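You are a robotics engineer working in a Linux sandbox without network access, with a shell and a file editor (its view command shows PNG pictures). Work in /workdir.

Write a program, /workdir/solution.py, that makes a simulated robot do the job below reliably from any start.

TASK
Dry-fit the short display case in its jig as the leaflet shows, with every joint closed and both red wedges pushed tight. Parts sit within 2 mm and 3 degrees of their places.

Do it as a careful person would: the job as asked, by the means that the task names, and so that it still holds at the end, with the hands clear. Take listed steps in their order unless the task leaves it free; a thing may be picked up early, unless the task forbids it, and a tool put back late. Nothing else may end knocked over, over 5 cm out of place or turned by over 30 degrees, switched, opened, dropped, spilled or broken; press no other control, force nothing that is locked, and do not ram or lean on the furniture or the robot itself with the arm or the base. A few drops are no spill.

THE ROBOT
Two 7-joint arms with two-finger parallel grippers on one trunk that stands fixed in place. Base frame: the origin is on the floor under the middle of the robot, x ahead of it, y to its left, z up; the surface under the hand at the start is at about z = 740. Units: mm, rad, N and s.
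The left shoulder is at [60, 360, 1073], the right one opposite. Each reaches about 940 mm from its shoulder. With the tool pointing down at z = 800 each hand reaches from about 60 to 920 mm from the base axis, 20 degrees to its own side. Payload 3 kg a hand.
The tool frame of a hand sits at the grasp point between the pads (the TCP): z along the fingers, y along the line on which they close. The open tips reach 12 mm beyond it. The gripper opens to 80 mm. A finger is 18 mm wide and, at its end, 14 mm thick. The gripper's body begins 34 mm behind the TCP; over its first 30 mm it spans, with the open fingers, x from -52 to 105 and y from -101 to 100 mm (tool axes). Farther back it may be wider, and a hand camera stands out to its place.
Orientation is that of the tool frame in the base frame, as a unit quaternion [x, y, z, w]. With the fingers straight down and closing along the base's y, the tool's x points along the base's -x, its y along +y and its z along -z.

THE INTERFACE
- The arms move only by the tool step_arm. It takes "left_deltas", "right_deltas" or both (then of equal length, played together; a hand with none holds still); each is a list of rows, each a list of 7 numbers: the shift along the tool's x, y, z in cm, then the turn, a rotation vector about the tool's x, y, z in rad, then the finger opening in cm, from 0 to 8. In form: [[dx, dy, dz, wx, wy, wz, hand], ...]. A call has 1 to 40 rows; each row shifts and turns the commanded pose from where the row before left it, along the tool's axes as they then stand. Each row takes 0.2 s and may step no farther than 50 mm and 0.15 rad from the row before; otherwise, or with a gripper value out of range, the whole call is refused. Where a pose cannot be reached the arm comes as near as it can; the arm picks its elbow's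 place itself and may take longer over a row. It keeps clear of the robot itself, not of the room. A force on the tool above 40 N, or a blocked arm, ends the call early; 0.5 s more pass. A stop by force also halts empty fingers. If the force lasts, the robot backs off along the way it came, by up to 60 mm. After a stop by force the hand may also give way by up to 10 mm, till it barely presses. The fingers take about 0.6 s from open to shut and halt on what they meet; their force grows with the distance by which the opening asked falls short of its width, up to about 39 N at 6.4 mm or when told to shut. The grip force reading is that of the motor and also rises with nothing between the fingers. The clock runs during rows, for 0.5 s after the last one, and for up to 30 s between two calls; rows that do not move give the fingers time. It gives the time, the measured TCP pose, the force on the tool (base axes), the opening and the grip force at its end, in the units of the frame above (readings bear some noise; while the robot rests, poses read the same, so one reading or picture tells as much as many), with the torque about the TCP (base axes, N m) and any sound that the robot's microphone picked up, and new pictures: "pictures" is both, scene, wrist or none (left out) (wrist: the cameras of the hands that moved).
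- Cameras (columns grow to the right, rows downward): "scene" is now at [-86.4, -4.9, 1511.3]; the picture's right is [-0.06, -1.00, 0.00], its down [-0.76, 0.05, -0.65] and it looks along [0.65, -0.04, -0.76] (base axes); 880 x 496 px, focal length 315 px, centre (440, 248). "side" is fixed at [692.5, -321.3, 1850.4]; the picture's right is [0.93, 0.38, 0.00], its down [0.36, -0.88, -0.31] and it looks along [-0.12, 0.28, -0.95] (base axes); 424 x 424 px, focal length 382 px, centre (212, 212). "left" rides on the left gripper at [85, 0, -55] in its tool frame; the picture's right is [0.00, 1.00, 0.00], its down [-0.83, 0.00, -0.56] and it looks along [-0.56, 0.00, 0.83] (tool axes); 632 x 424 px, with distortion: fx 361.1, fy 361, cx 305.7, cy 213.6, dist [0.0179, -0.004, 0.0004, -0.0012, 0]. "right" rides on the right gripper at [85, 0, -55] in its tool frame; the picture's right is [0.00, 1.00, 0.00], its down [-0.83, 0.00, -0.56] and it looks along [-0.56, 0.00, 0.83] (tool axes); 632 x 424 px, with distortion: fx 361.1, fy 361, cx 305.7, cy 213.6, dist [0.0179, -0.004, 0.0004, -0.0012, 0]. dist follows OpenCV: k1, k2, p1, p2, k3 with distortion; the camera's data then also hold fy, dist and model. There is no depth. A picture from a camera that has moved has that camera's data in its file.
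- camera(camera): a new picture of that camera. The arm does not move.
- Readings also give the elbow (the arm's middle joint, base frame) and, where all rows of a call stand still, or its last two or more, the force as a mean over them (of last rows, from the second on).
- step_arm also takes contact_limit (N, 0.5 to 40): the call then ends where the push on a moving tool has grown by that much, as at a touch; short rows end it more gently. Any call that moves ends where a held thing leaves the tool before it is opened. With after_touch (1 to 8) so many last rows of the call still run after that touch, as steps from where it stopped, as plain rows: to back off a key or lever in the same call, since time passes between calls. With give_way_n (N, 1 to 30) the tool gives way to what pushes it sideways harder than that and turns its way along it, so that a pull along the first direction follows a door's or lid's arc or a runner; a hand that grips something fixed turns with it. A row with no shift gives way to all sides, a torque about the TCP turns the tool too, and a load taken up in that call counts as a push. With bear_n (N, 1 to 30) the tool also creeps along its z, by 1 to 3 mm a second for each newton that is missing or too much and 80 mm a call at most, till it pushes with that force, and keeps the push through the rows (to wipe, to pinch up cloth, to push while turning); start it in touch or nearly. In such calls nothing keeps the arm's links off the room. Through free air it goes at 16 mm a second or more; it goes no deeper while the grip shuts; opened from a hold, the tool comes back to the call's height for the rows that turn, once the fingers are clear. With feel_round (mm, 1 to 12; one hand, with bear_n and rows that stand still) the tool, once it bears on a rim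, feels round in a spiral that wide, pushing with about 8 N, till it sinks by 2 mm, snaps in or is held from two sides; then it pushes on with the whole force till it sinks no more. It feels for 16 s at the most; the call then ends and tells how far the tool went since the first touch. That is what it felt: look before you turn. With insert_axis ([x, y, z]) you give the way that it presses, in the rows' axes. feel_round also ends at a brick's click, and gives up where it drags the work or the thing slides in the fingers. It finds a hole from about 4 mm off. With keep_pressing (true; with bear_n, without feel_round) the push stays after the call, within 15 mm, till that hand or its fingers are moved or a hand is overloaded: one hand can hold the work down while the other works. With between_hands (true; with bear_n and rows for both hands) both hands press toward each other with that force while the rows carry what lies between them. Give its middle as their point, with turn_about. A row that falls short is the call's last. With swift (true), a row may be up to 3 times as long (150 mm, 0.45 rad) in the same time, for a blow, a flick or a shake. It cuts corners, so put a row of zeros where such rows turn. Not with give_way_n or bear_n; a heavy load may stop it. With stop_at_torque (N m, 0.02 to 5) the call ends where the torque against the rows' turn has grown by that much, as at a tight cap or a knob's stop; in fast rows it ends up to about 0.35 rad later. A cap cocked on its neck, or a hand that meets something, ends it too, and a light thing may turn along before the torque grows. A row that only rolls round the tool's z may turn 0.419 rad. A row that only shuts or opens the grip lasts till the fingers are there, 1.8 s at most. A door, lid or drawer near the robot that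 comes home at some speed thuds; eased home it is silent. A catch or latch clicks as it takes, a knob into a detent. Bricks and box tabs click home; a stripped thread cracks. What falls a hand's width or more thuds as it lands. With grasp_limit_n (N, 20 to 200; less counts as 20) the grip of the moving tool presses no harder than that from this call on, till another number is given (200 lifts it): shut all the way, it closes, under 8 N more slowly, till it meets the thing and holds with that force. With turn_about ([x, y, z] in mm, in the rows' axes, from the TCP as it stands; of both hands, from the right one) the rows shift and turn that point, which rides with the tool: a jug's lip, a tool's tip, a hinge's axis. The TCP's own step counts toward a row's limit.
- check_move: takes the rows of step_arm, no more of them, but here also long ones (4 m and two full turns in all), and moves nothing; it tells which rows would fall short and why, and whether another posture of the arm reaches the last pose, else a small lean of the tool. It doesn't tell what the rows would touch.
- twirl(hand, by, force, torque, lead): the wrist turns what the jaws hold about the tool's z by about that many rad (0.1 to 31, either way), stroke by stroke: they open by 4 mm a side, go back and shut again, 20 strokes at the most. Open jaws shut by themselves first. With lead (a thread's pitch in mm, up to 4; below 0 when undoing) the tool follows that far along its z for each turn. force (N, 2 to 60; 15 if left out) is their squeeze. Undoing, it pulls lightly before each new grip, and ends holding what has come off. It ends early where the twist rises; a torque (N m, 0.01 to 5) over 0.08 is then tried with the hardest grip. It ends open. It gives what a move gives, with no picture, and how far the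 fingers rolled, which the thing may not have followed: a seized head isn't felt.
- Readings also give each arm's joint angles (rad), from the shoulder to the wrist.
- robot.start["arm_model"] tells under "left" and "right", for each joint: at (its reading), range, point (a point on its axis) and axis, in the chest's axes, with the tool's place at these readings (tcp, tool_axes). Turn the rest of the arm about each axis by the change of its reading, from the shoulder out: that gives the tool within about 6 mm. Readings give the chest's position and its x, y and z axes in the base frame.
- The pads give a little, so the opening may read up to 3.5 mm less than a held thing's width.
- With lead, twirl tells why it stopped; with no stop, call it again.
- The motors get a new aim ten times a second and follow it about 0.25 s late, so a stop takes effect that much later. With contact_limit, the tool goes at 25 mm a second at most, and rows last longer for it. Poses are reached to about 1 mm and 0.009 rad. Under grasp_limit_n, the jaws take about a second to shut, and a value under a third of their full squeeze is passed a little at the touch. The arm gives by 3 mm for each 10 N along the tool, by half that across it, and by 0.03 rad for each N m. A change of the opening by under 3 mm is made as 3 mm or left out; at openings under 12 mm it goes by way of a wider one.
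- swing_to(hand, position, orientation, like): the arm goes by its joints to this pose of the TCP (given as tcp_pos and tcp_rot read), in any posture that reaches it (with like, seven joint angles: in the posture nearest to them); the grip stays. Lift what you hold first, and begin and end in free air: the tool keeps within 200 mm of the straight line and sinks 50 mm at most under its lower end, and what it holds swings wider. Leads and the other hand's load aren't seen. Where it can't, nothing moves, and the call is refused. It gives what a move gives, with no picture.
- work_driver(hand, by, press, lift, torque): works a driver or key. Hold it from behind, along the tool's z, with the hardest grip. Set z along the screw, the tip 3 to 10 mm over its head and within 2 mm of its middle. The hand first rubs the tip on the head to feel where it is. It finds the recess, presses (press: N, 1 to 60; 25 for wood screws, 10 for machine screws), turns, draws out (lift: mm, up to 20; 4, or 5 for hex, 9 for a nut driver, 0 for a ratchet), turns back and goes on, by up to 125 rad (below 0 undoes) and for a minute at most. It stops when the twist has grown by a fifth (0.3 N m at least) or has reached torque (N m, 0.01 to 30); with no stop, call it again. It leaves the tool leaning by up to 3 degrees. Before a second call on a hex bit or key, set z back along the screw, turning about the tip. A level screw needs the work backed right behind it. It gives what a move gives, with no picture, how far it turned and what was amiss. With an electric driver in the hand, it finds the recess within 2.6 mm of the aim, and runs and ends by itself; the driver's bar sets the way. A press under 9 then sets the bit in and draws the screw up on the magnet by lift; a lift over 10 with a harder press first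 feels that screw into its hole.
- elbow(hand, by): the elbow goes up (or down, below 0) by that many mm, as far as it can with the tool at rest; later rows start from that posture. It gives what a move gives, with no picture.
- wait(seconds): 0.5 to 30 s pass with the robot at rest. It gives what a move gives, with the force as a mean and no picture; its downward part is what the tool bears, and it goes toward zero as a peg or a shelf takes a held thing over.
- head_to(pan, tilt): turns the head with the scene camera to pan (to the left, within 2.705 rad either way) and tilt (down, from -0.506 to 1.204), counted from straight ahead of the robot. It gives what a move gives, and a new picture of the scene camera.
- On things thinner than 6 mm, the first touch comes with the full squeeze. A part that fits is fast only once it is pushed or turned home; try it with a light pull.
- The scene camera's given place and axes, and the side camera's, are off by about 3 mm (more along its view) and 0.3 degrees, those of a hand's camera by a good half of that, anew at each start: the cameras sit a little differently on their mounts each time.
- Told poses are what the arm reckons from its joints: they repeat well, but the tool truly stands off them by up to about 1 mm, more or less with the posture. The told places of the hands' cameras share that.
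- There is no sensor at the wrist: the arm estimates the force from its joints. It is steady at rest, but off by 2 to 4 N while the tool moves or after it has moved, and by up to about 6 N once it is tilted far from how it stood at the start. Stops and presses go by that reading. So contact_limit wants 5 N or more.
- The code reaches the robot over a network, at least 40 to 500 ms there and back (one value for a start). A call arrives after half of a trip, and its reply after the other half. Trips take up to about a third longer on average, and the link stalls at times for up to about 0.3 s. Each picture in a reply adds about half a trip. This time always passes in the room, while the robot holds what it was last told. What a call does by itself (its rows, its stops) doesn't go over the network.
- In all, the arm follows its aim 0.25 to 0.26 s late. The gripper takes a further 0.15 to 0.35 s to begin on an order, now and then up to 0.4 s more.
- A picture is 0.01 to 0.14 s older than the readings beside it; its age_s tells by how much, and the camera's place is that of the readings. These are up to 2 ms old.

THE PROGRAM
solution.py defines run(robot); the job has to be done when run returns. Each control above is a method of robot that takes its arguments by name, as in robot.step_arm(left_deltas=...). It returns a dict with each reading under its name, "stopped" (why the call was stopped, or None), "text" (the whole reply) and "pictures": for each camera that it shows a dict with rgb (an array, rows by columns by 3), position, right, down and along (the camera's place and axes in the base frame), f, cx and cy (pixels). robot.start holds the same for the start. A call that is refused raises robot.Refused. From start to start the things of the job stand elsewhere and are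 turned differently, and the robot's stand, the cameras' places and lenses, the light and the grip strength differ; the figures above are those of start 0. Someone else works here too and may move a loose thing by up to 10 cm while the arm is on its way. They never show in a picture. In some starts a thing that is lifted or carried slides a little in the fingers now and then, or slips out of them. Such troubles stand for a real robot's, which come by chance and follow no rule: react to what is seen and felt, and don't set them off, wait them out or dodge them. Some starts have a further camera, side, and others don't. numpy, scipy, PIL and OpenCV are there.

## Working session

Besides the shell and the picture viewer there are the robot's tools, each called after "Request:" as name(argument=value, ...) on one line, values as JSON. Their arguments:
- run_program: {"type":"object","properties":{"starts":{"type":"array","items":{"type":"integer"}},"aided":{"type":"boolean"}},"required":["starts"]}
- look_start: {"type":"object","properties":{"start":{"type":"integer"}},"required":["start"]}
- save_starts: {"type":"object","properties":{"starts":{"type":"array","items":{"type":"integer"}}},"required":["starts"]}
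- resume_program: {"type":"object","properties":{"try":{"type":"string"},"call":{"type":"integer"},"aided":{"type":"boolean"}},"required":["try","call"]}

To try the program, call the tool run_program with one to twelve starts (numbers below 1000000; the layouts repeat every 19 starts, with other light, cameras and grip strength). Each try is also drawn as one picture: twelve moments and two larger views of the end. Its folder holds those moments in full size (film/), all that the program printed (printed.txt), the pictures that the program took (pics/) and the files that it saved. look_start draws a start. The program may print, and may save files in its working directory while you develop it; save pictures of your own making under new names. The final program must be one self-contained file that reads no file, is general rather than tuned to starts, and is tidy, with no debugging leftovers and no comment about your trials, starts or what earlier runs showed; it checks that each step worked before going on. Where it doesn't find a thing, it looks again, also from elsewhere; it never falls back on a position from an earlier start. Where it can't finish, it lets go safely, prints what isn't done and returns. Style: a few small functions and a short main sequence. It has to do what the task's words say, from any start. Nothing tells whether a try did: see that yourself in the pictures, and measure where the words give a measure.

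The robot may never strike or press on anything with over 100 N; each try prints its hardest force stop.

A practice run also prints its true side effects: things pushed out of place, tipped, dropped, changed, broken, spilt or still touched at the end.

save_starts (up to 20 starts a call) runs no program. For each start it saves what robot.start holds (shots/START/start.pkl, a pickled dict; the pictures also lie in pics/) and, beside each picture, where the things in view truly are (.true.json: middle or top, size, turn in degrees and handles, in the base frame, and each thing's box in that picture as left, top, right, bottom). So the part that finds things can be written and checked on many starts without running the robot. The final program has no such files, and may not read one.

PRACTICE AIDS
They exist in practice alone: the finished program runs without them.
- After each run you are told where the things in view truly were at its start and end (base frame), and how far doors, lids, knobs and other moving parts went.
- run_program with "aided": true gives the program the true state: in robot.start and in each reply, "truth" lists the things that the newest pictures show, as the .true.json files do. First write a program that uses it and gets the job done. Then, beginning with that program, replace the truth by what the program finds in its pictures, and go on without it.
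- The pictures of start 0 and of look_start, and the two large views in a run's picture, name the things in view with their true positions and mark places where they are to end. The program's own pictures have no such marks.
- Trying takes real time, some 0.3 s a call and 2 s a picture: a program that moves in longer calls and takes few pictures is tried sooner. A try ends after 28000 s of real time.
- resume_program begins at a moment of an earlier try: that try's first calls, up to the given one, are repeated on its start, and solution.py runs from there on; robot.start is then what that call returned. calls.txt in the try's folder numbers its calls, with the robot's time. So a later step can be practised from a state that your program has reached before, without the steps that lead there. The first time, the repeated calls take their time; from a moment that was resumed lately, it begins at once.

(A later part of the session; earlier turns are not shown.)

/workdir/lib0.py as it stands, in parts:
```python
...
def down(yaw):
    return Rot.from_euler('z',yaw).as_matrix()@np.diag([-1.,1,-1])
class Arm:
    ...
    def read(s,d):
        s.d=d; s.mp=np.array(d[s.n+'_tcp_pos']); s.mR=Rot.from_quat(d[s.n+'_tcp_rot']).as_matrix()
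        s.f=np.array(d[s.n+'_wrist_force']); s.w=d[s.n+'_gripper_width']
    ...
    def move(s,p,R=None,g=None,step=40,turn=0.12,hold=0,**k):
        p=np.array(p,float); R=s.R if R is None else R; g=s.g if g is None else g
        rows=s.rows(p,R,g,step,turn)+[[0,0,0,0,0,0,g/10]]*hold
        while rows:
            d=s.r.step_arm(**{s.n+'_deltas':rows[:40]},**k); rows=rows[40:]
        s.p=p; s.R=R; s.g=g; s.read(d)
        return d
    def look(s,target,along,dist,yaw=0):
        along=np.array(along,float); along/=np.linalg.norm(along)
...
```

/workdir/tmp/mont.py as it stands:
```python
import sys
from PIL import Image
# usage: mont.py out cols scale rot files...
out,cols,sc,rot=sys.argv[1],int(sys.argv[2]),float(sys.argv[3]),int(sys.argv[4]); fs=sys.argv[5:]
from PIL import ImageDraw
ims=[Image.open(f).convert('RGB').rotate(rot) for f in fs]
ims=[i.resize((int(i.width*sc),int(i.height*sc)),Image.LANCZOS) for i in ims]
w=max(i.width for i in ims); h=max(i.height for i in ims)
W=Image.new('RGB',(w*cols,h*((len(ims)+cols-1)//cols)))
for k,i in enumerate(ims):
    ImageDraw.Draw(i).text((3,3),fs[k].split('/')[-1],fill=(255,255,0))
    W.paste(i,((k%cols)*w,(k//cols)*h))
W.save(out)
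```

View /workdir/tmp/a.png

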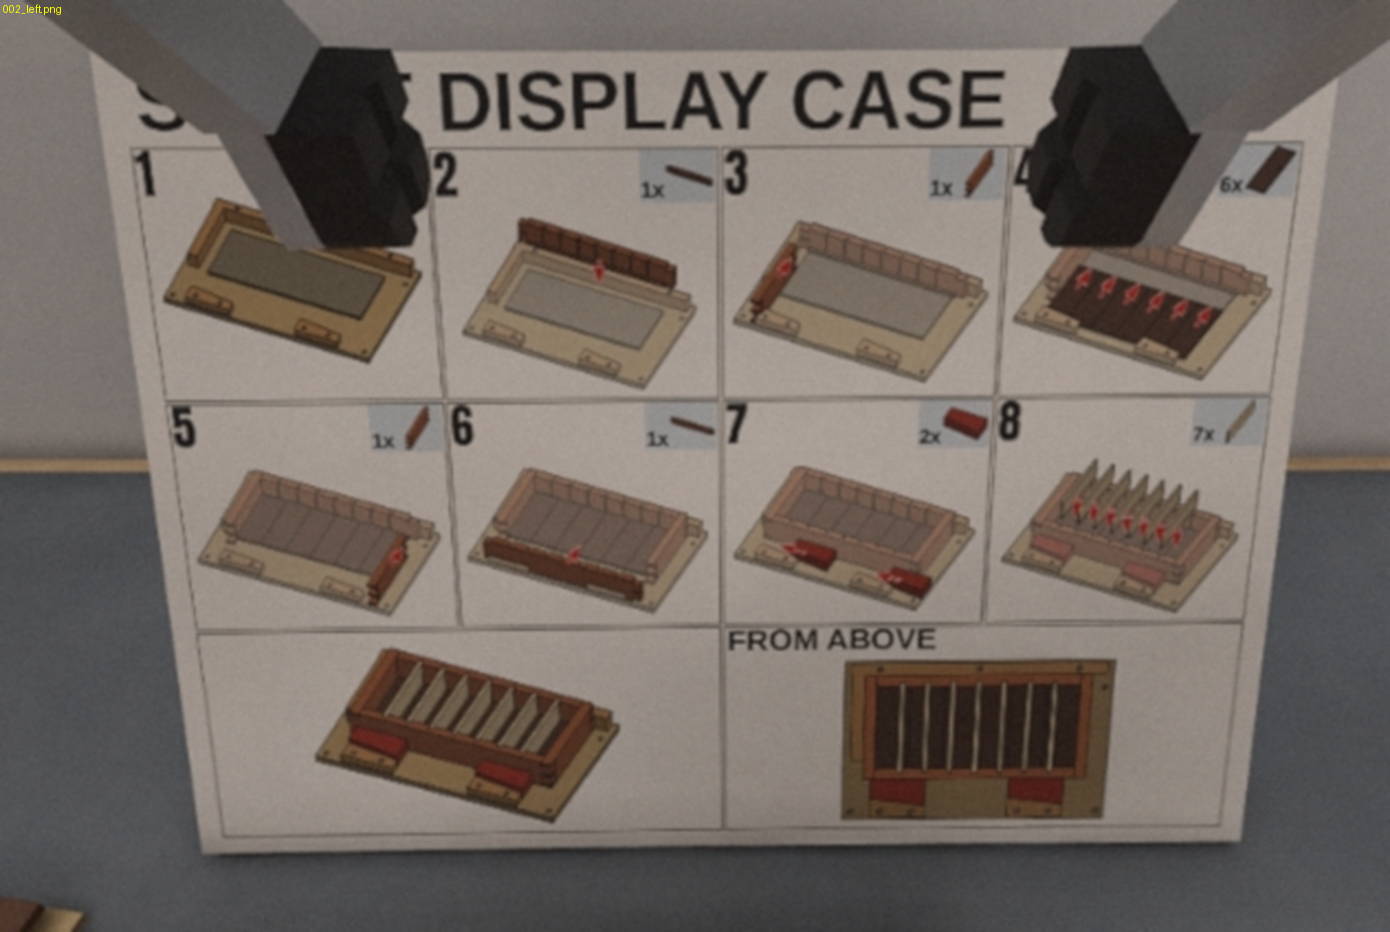

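View /workdir/tmp/c.png

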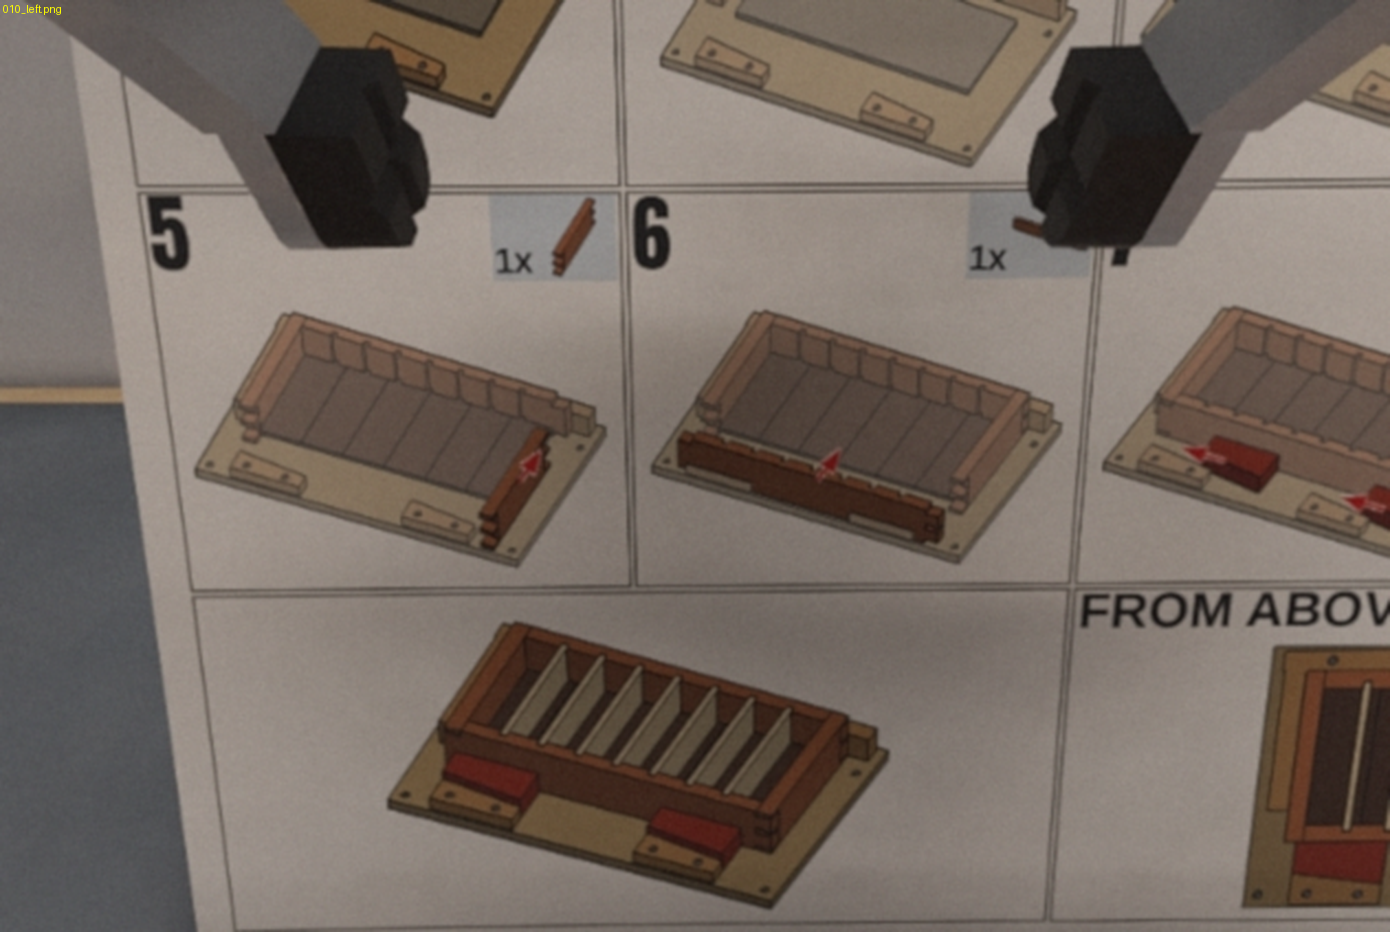

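```bash
cd /workdir; python3 - <<'E'
s=open('lib0.py').read()
s=s.replace("s.p=p; s.R=R; s.g=g; s.read(d)\n","s.p=p; s.R=R; s.g=g; s.read(d)\n        if d['stopped'] or np.linalg.norm(s.mp-p)>3: s.p=s.mp.copy(); s.R=s.mR.copy(); print(d['text'])\n")
open('lib0.py','w').write(s)
E
cat lib0.py > solution.py; cat >> solution.py <<'E'
def run(robot):
    L=Arm(robot,'left'); R=Arm(robot,'right')
    R.move([450,-450,1100])
    L.look([520,0,750],[0,0,-1],330)
    L.look([560,120,750],[0.3,0,-1],200)
    L.look([450,120,750],[0,0,-1],200)
    L.look([683,100,770],[0.6,0,-0.7],170)
    L.look([683,0,770],[0.8,0,-0.6],170)
    L.look([683,-100,770],[0.8,0,-0.6],170)
    L.look([494,235,770],[0,0.7,-0.7],170,np.pi/2)
    L.look([494,235,770],[0,-0.7,-0.7],170,-np.pi/2)
    L.look([540,400,770],[0.3,0,-1],200)
    L.look([540,400,760],[0.7,0,-0.6],180)
    L.move([450,400,1100],down(0))
    R.look([521,-242,770],[0,-0.7,-0.7],170,-np.pi/2)
    R.look([521,-330,770],[0.3,0,-1],200)
    R.look([521,-242,770],[0,0.7,-0.7],190,np.pi/2)
    R.look([700,-300,770],[0.3,0,-1],200)
    R.look([450,-100,750],[0,0,-1],200)
    R.look([480,-100,750],[0,0.7,-0.6],200,np.pi/2)
    R.look([600,100,750],[0,0.7,-0.6],200,np.pi/2)
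    R.look([690,-100,760],[0,0.7,-0.6],200,np.pi/2)
    R.move([450,-400,1100],down(0))
    n=np.array([0.76,0,-0.65])
    L.look([920,130,900],[0.85,0,-0.5],200)
    L.look([920,0,900],[0.85,0,-0.5],220)
E
```

```text
(no output)
```

Request:
run_program(starts=[0], aided=true)

```text
start 0: the program ran to its end; ended at 68 s after 23 calls; force stops 0; side effects: none; picture: runs/003_start0/film.png
truly, at the start (base frame, mm): grooved cherry side middle [683.0, 10.0, 766.0], turned -90.0 degrees; grooved cherry side middle [730.0, 99.0, 766.0], turned 91.0 degrees; cherry end piece middle [494.0, 235.0, 766.0], turned 88.0 degrees; red wedge middle [684.0, -254.0, 752.0], turned 79.0 degrees; cherry end piece middle [521.0, -242.0, 766.0], turned -95.0 degrees; red wedge middle [743.0, -370.0, 752.0], turned 157.0 degrees; walnut back board middle [552.0, 496.0, 759.0], turned -98.0 degrees; walnut back board middle [541.0, 419.0, 759.0], turned -98.0 degrees; walnut back board middle [530.0, 342.0, 759.0], turned -98.0 degrees; walnut back board middle [725.0, 472.0, 759.0], turned -98.0 degrees; walnut back board middle [714.0, 395.0, 759.0], turned -98.0 degrees; walnut back board middle [703.0, 317.0, 759.0], turned -98.0 degrees; short maple divider middle [520.0, -304.0, 769.0], turned -99.0 degrees; short maple divider middle [516.0, -334.0, 769.0], turned -99.0 degrees; short maple divider middle [511.0, -364.0, 769.0], turned -99.0 degrees; short maple divider middle [507.0, -393.0, 769.0], turned -99.0 degrees
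truly, at the end (base frame, mm): grooved cherry side middle [683.0, 10.0, 766.0], turned -90.0 degrees; grooved cherry side middle [730.0, 99.0, 766.0], turned 91.0 degrees; cherry end piece middle [494.0, 235.0, 766.0], turned 88.0 degrees; red wedge middle [684.0, -254.0, 752.0], turned 79.0 degrees; cherry end piece middle [521.0, -242.0, 766.0], turned -95.0 degrees; red wedge middle [743.0, -370.0, 752.0], turned 157.0 degrees; walnut back board middle [552.0, 496.0, 759.0], turned -98.0 degrees; walnut back board middle [541.0, 419.0, 759.0], turned -98.0 degrees; walnut back board middle [530.0, 342.0, 759.0], turned -98.0 degrees; walnut back board middle [725.0, 472.0, 759.0], turned -98.0 degrees; walnut back board middle [714.0, 395.0, 759.0], turned -98.0 degrees; walnut back board middle [703.0, 317.0, 759.0], turned -98.0 degrees; short maple divider middle [520.0, -304.0, 769.0], turned -99.0 degrees; short maple divider middle [516.0, -334.0, 769.0], turned -99.0 degrees; short maple divider middle [511.0, -364.0, 769.0], turned -99.0 degrees; short maple divider middle [507.0, -393.0, 769.0], turned -99.0 degrees
left look [559.   0. 987.] [5.599e+02 1.000e-01 9.866e+02] None
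left look [567. 120. 864.] [566.9 120.3 864.1] None
left look [489. 120. 857.] [489.8 120.1 856.8] None
left look [663. 100. 854.] [662.9 100.1 854.5] None
left look [645.   0. 848.] [6.454e+02 2.000e-01 8.483e+02] None
left look [ 645. -100.  848.] [644.9 -99.7 848.2] None
left look [494. 209. 852.] [493.8 209.  851.5] None
left look [494. 261. 852.] [494.  262.  851.8] None
left look [547. 400. 884.] [547.3 400.6 883.1] None
left look [500. 400. 846.] [500.3 400.4 845.4] None
right look [ 521. -216.  852.] [ 520.6 -215.2  851.9] None
right look [ 528. -330.  884.] [ 528.  -329.7  883.6] None
right look [ 521. -283.  866.] [ 521.3 -281.8  866.1] None
right look [ 707. -300.  884.] [ 707.3 -299.1  883.3] None
right look [ 489. -100.  857.] [489.4 -99.6 855.6] None
right look [ 480. -155.  849.] [ 480.1 -155.3  848.4] None
right look [600.  45. 849.] [600.4  45.3 848.3] None
right look [ 690. -155.  859.] [ 690.2 -154.9  858.8] None
left look [848. 130. 988.] [848.  130.1 988.4] None
left look [831.   0. 998.] [8.307e+02 4.000e-01 9.986e+02] None
```

```bash
cd /workdir/runs/003_start0/pics; ls *.png | tr '\n' ' '; fs=($(ls *.png | grep -v 000_)); python3 /workdir/tmp/mont.py /workdir/tmp/a.png 2 1.5 180 ${fs[@]:0:4}; python3 /workdir/tmp/mont.py /workdir/tmp/b.png 2 1.5 180 ${fs[@]:4:4}; python3 /workdir/tmp/mont.py /workdir/tmp/c.png 2 1.5 180 ${fs[@]:8:4}; python3 /workdir/tmp/mont.py /workdir/tmp/d.png 2 1.5 180 ${fs[@]:12:4}; python3 /workdir/tmp/mont.py /workdir/tmp/e.png 2 1.5 180 ${fs[@]:16:4}
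```

```text
000_left.png 000_right.png 000_scene.png 000_side.png 002_left.png 003_left.png 005_left.png 006_left.png 007_left.png 009_left.png 010_left.png 012_left.png 014_left.png 015_left.png 018_right.png 020_right.png 021_right.png 023_right.png 024_right.png 026_right.png 027_right.png 029_right.png 032_left.png 033_left.png 
```

View /workdir/tmp/a.png

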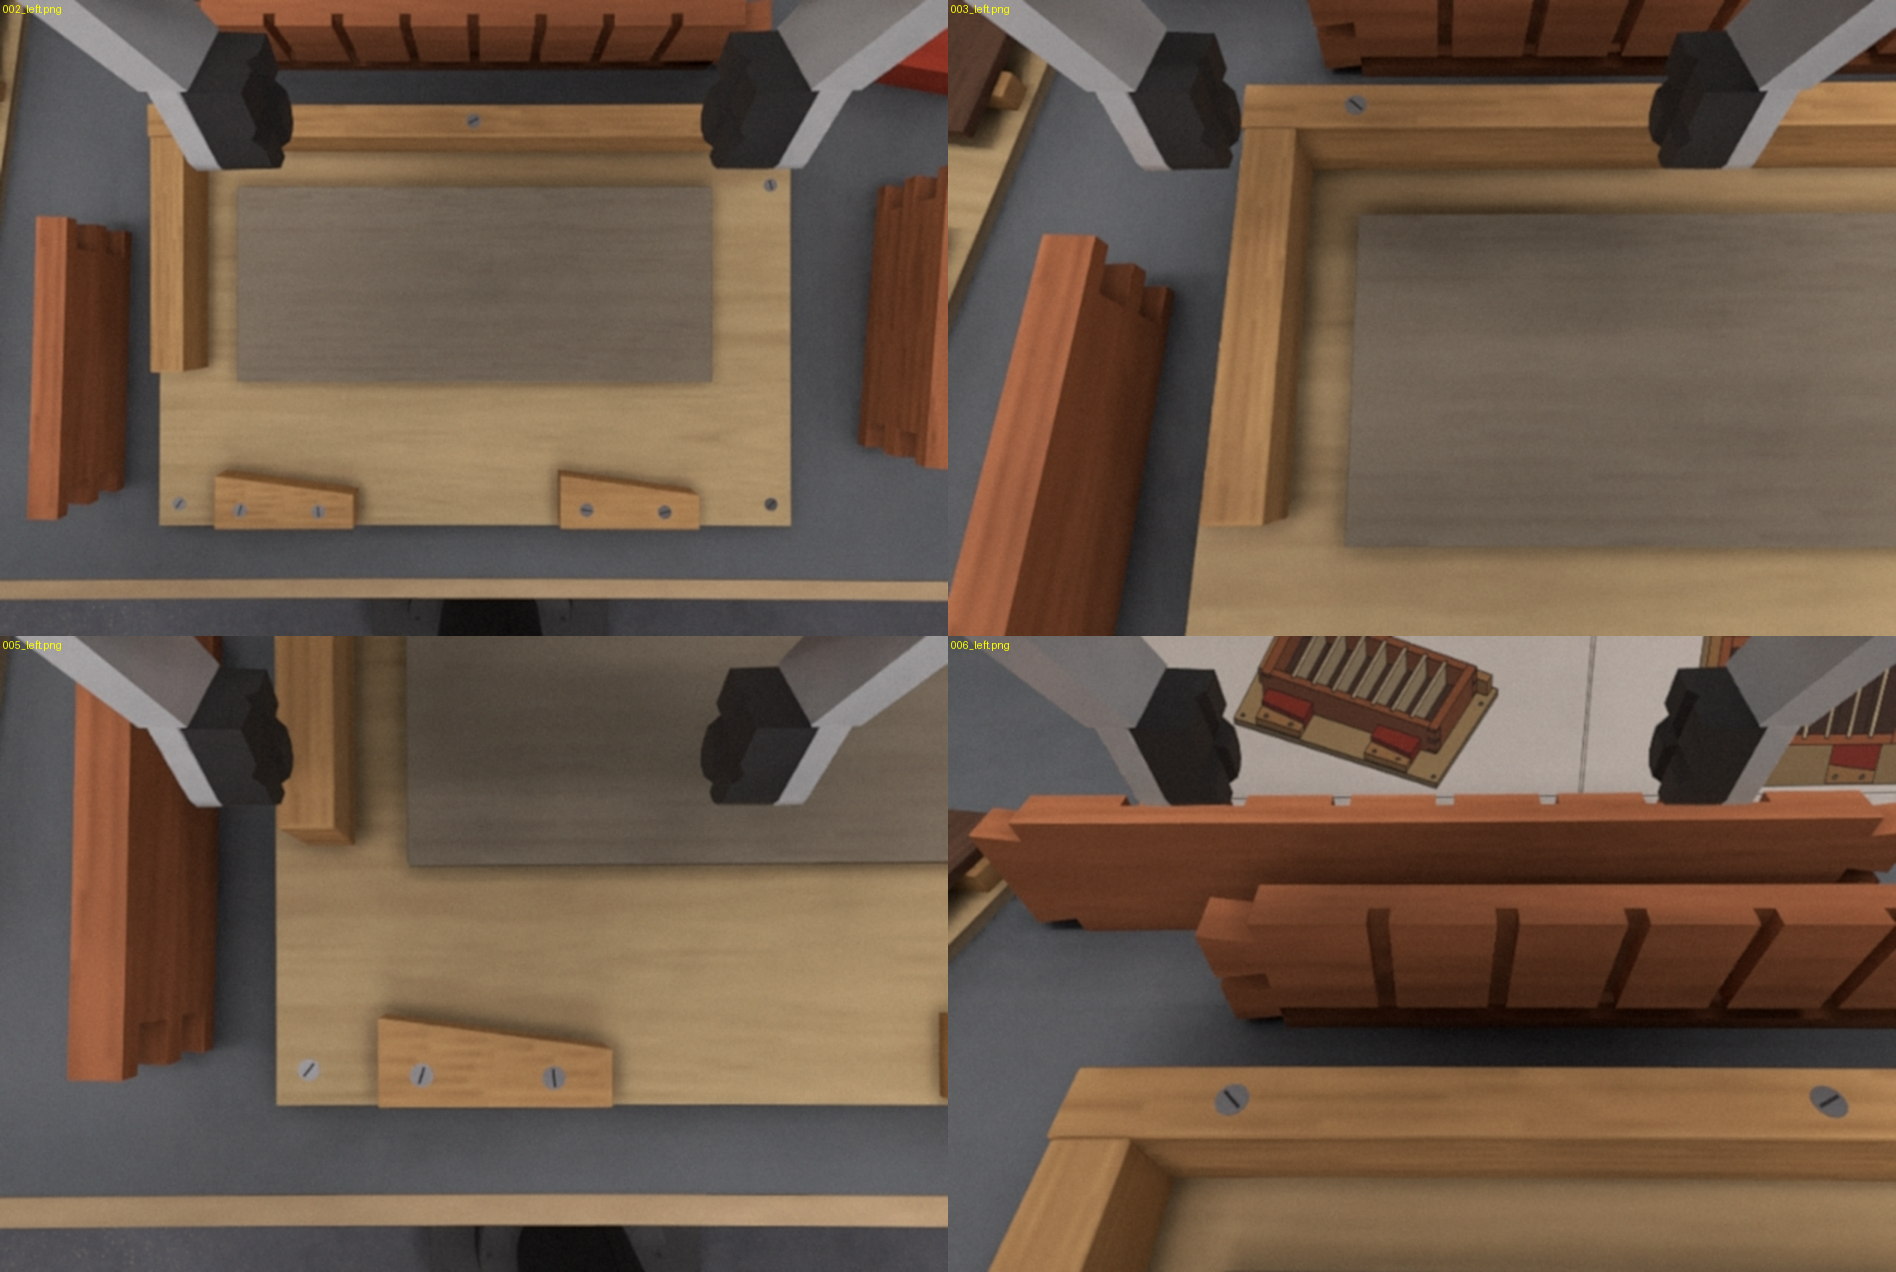

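View /workdir/tmp/b.png

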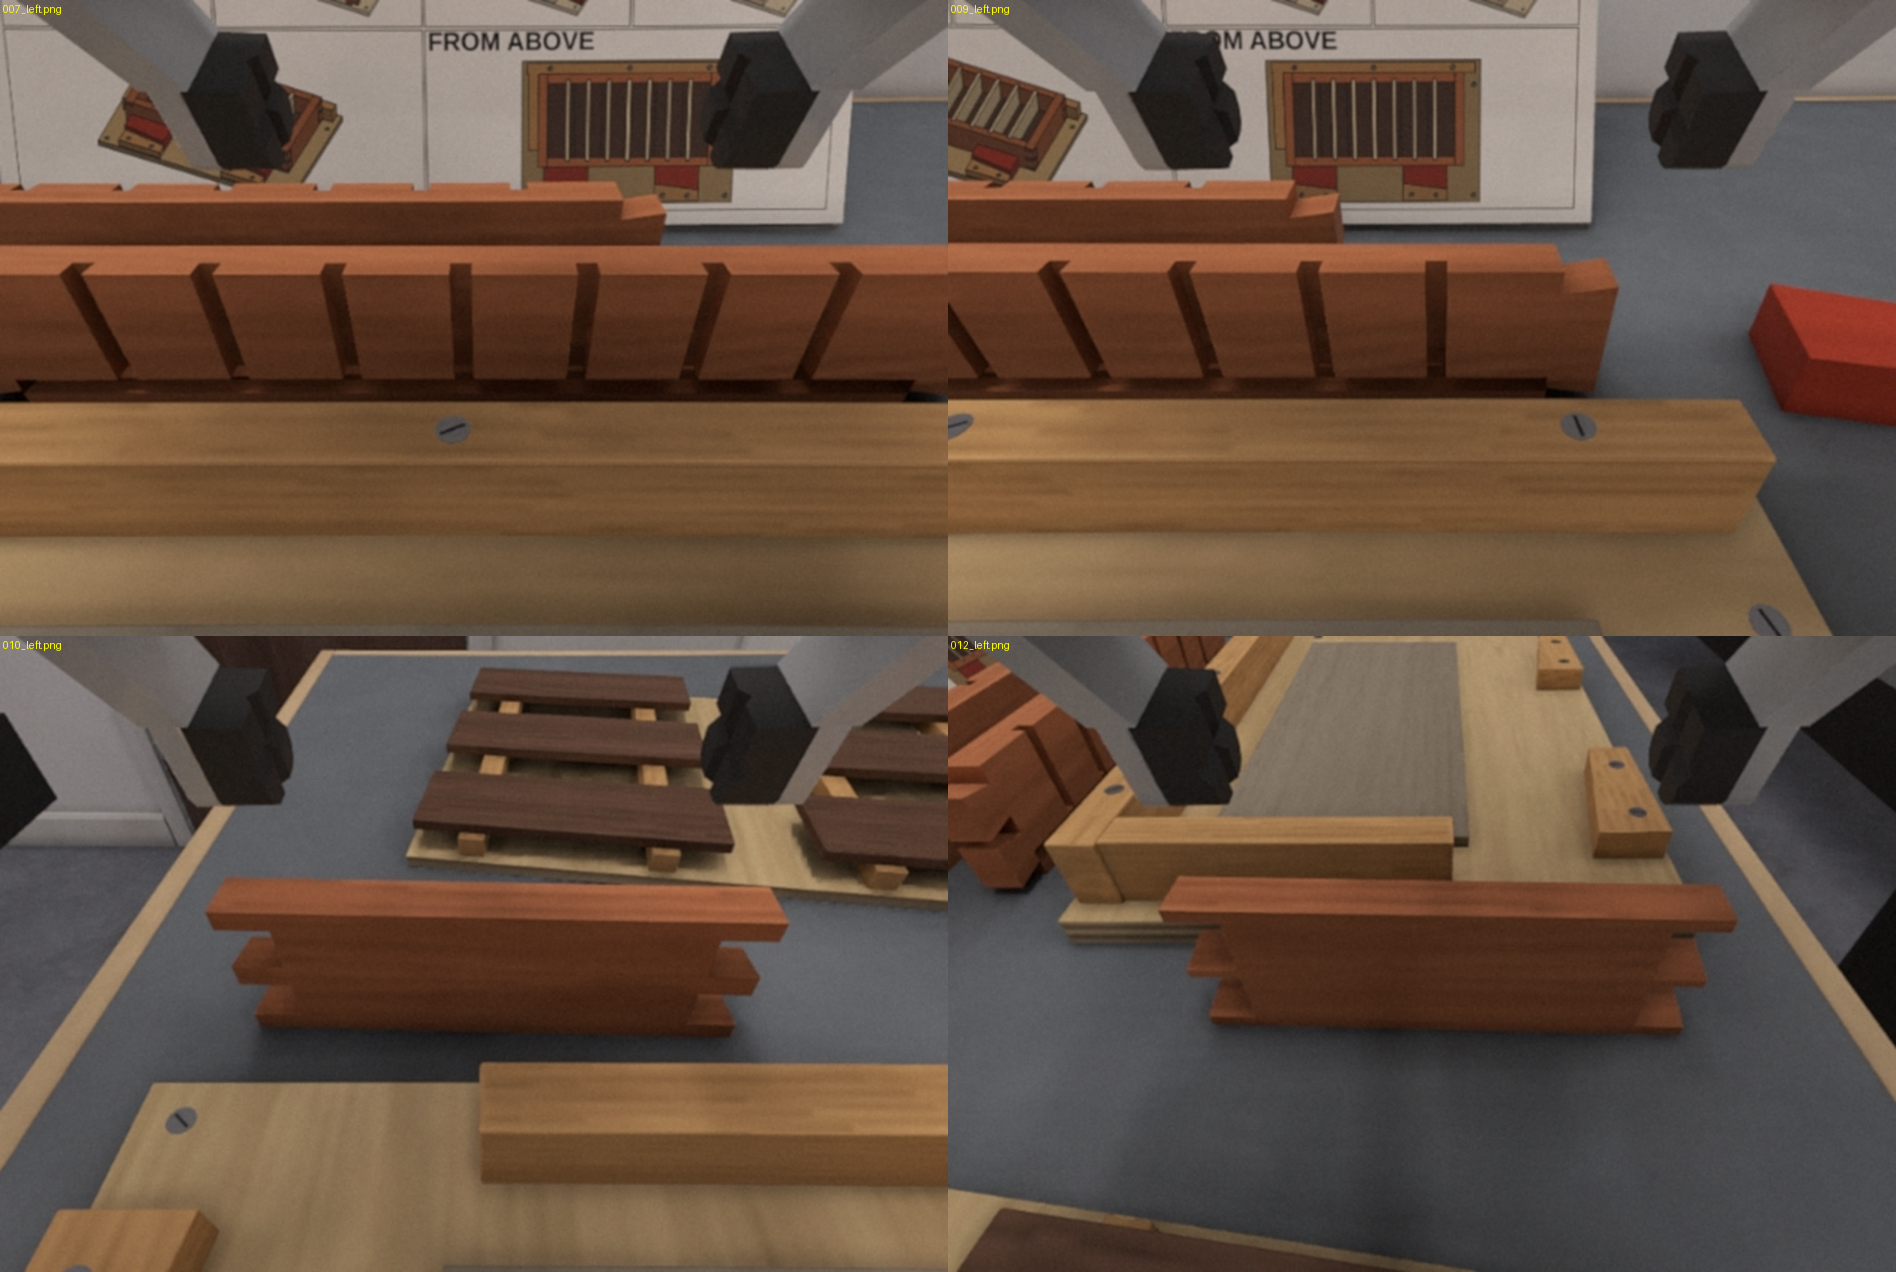

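View /workdir/tmp/c.png

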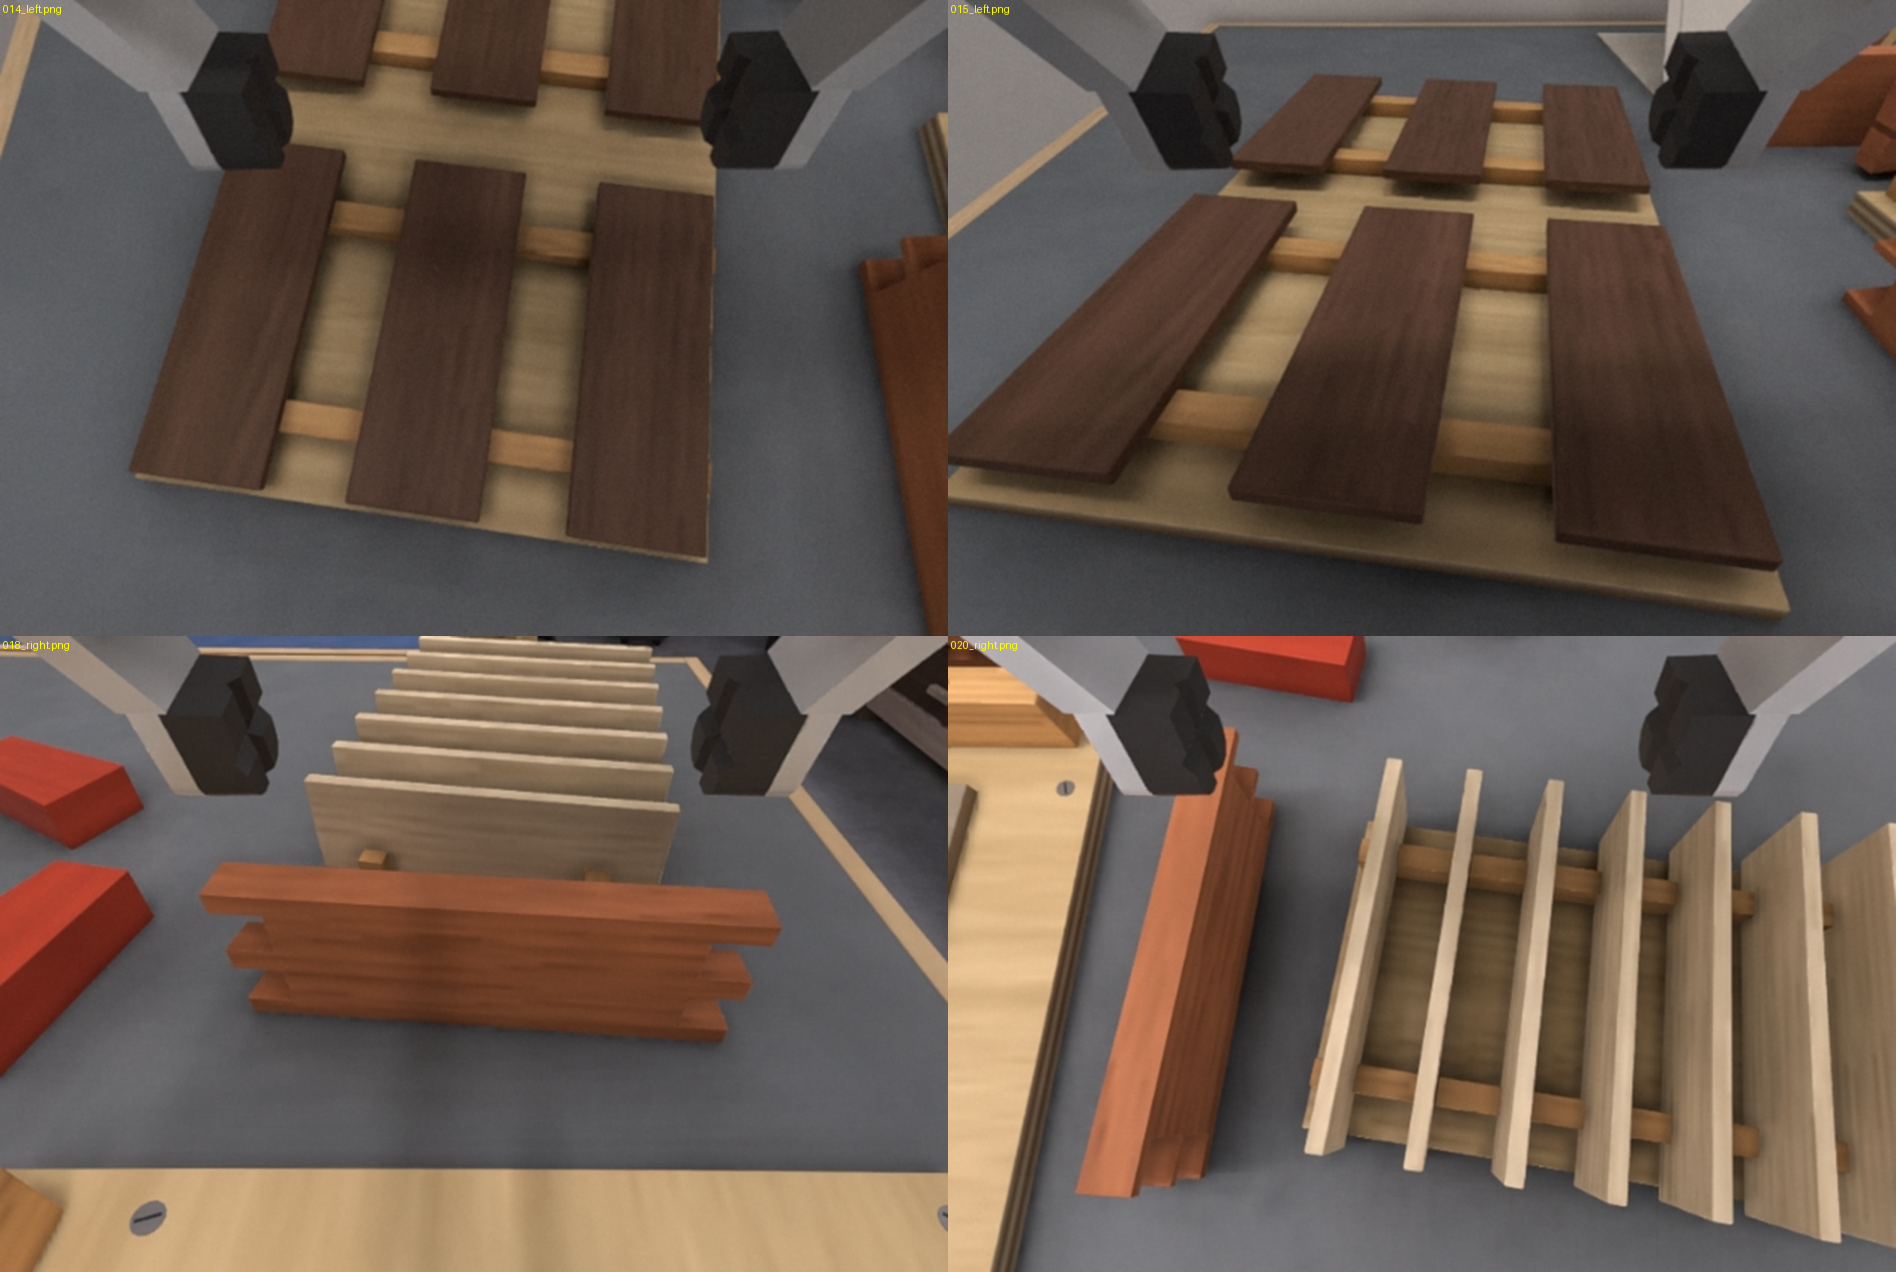

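View /workdir/tmp/d.png

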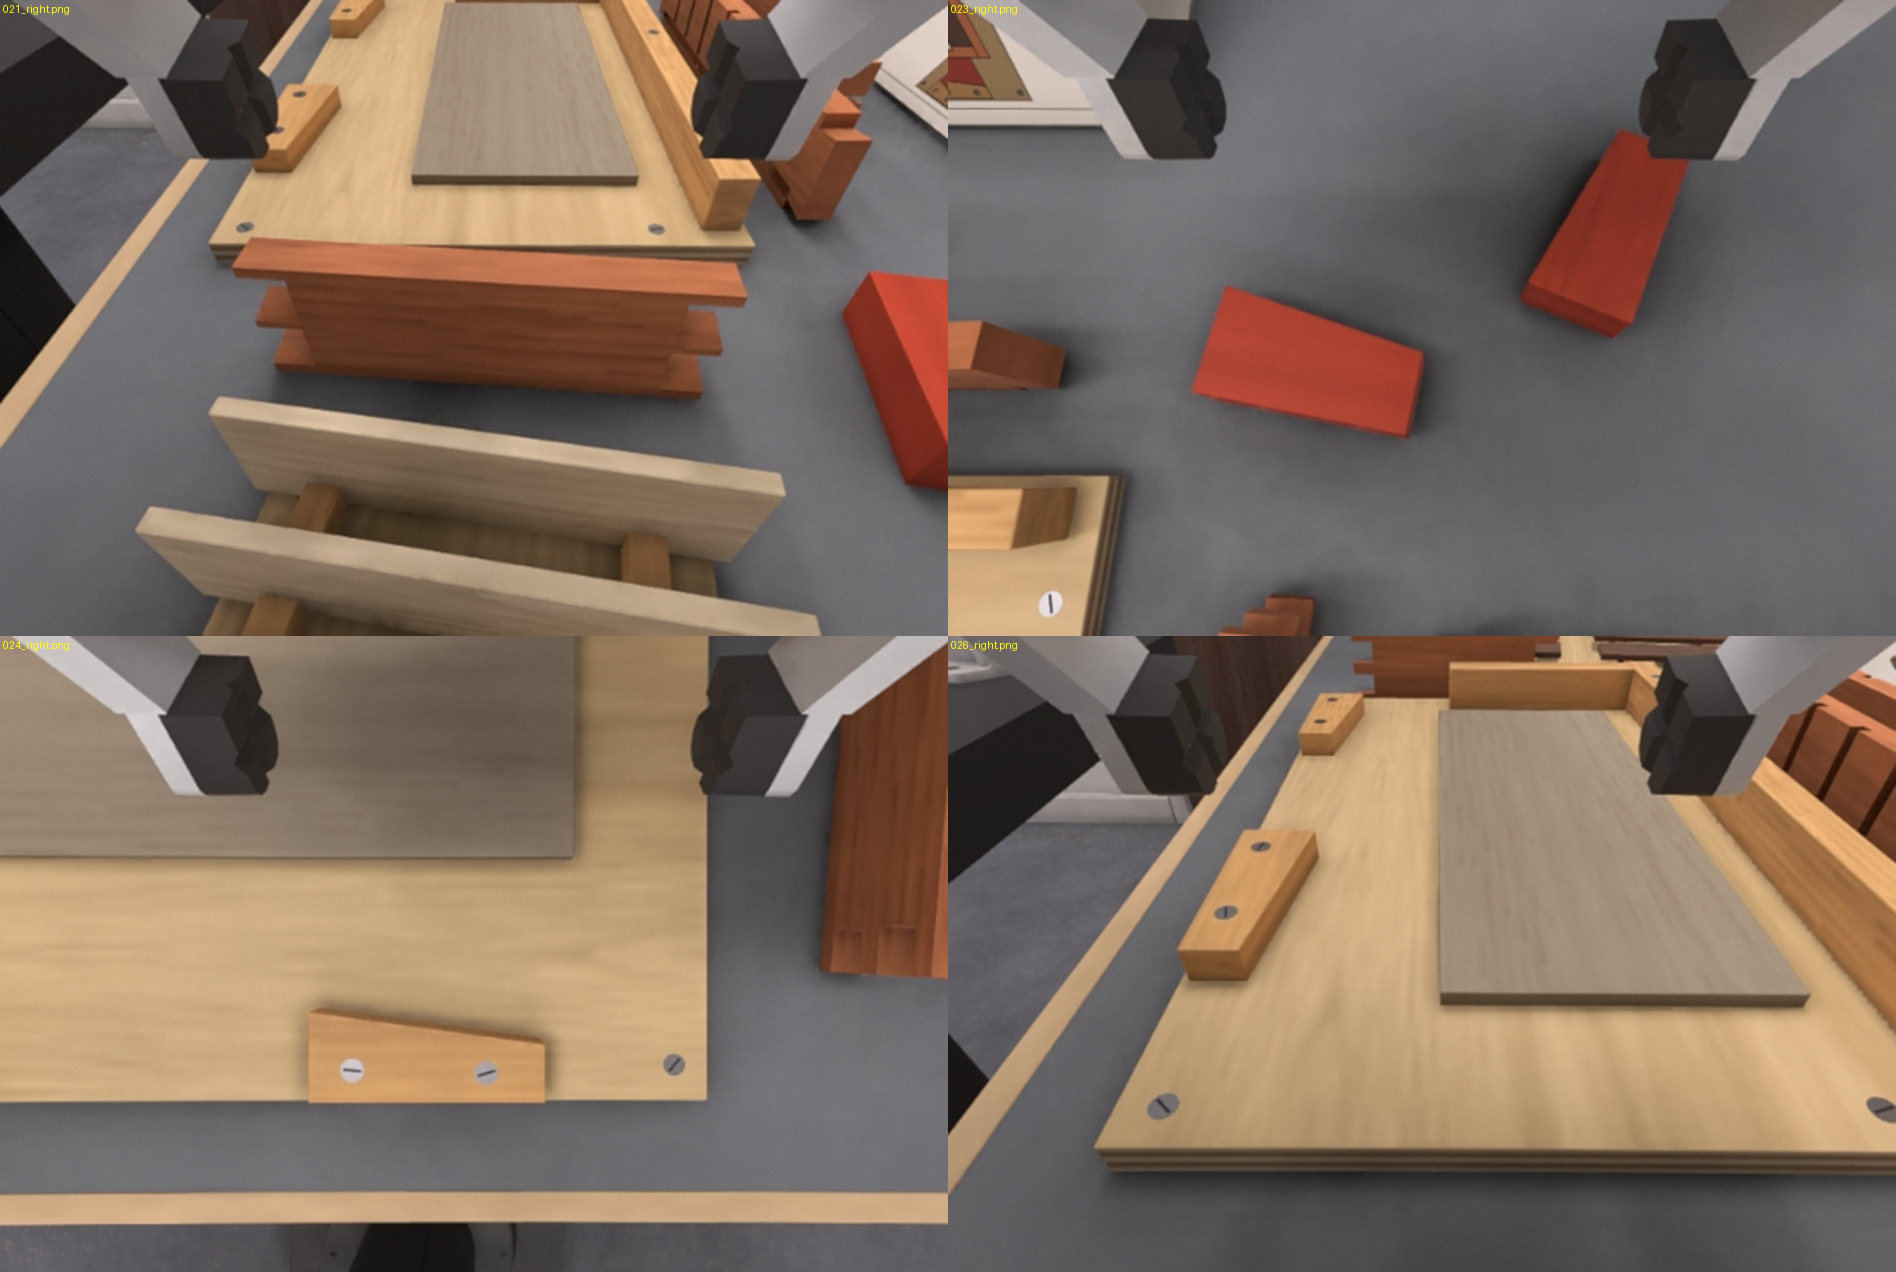

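View /workdir/tmp/e.png

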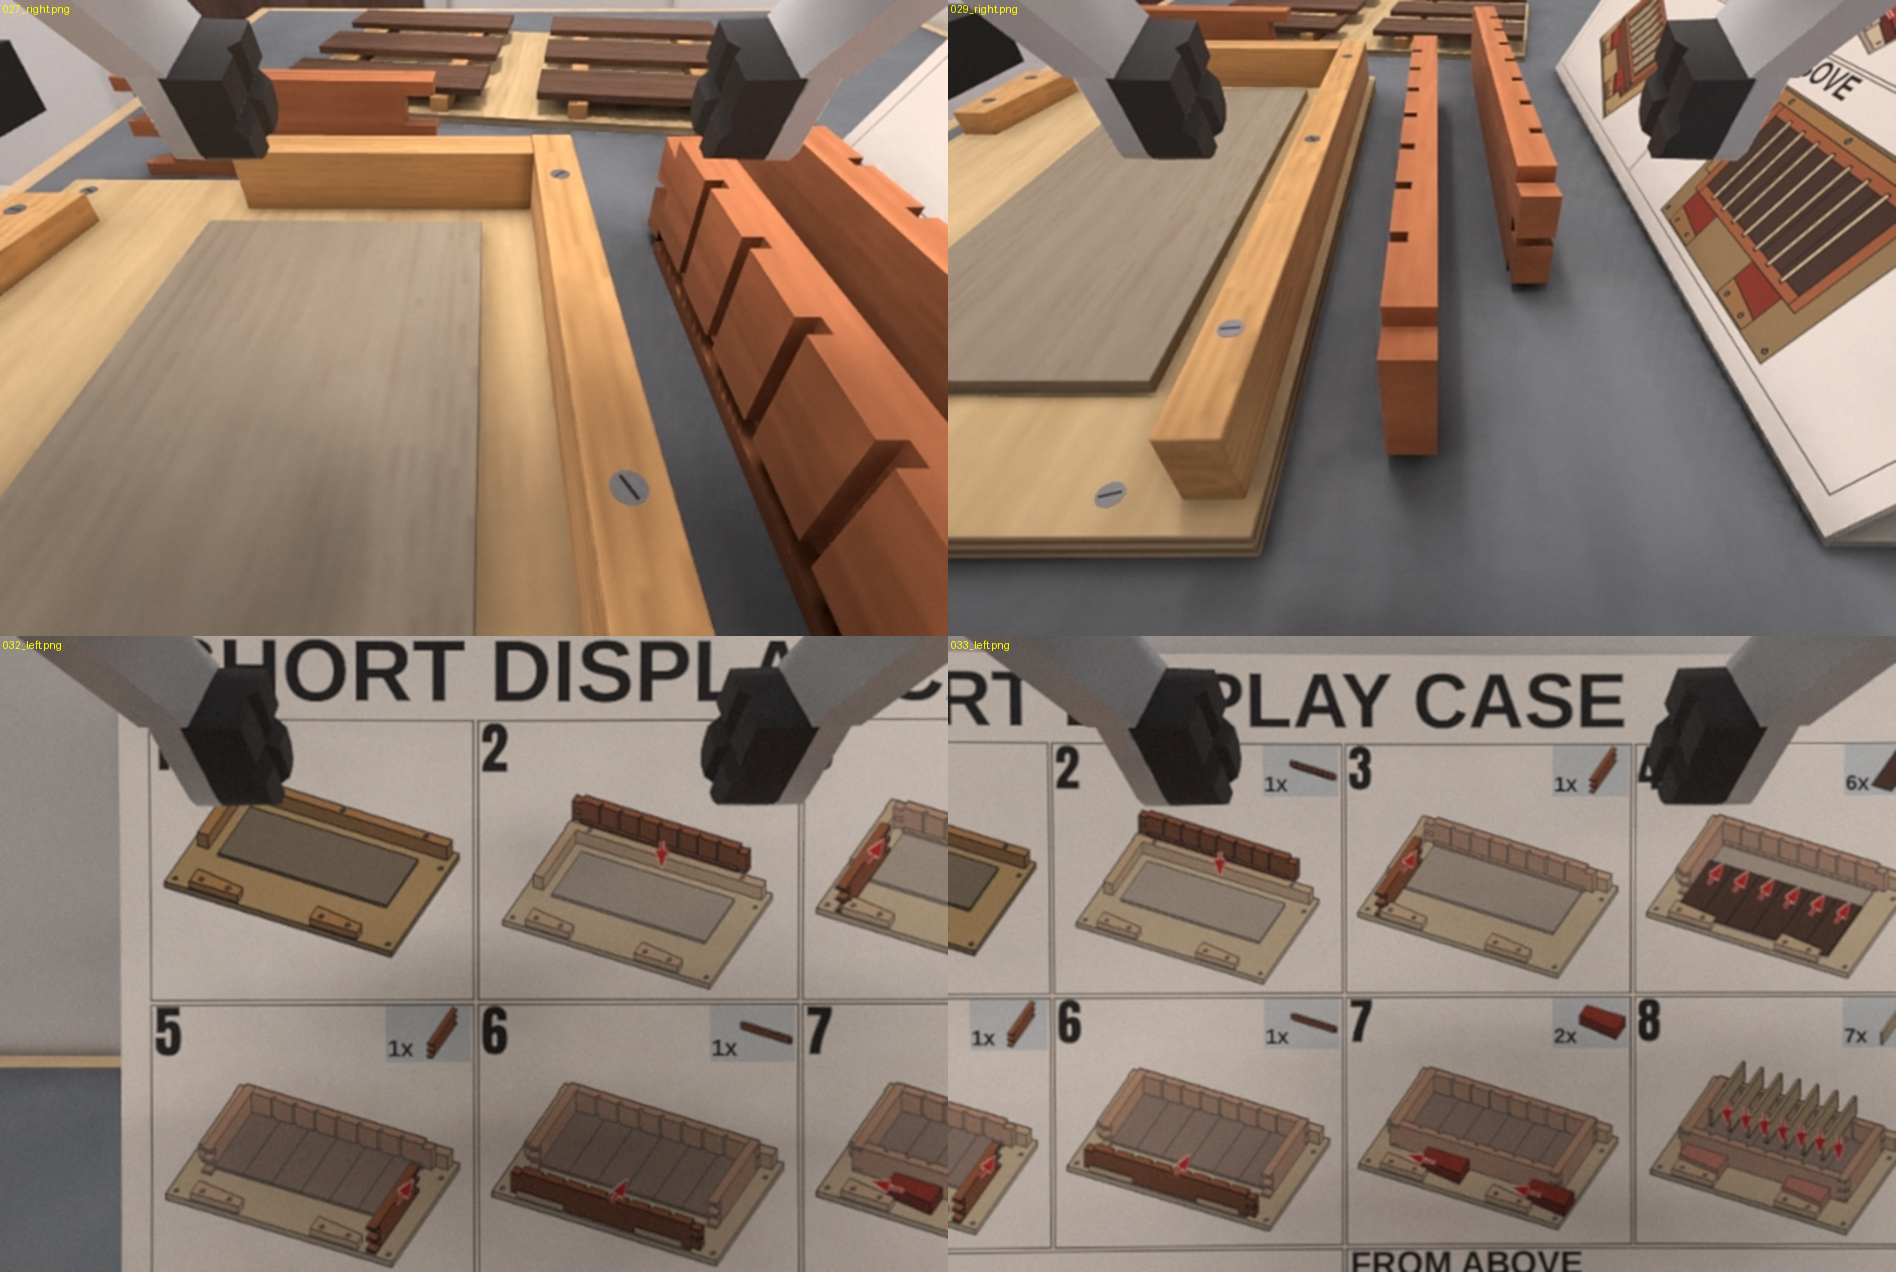

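```bash
cd /workdir/runs/003_start0/pics; python3 - <<'E'
from PIL import Image, ImageOps
import numpy as np
def crop(f,box,sc=5):
    im=Image.open(f).convert('RGB').rotate(180).crop(box)
    a=np.asarray(im).astype(float); a=(a/255)**0.7*255*1.1
    im=Image.fromarray(np.clip(a,0,255).astype('uint8'))
    return im.resize((im.width*sc,im.height*sc),Image.BICUBIC)
cs=[crop('029_right.png',(270,90,420,310),3),crop('009_left.png',(350,110,470,280),4),crop('006_left.png',(0,90,260,280),3),crop('021_right.png',(480,30,610,160),4),crop('012_left.png',(0,50,110,180),4),crop('003_left.png',(230,0,340,60),5)]
W=Image.new('RGB',(1720,1220))
for c,p in zip(cs,[(0,0),(455,0),(940,0),(0,690),(530,690),(980,690)]): W.paste(c,p)
W.save('/workdir/tmp/a.png')
E
```

```text
(no output)
```

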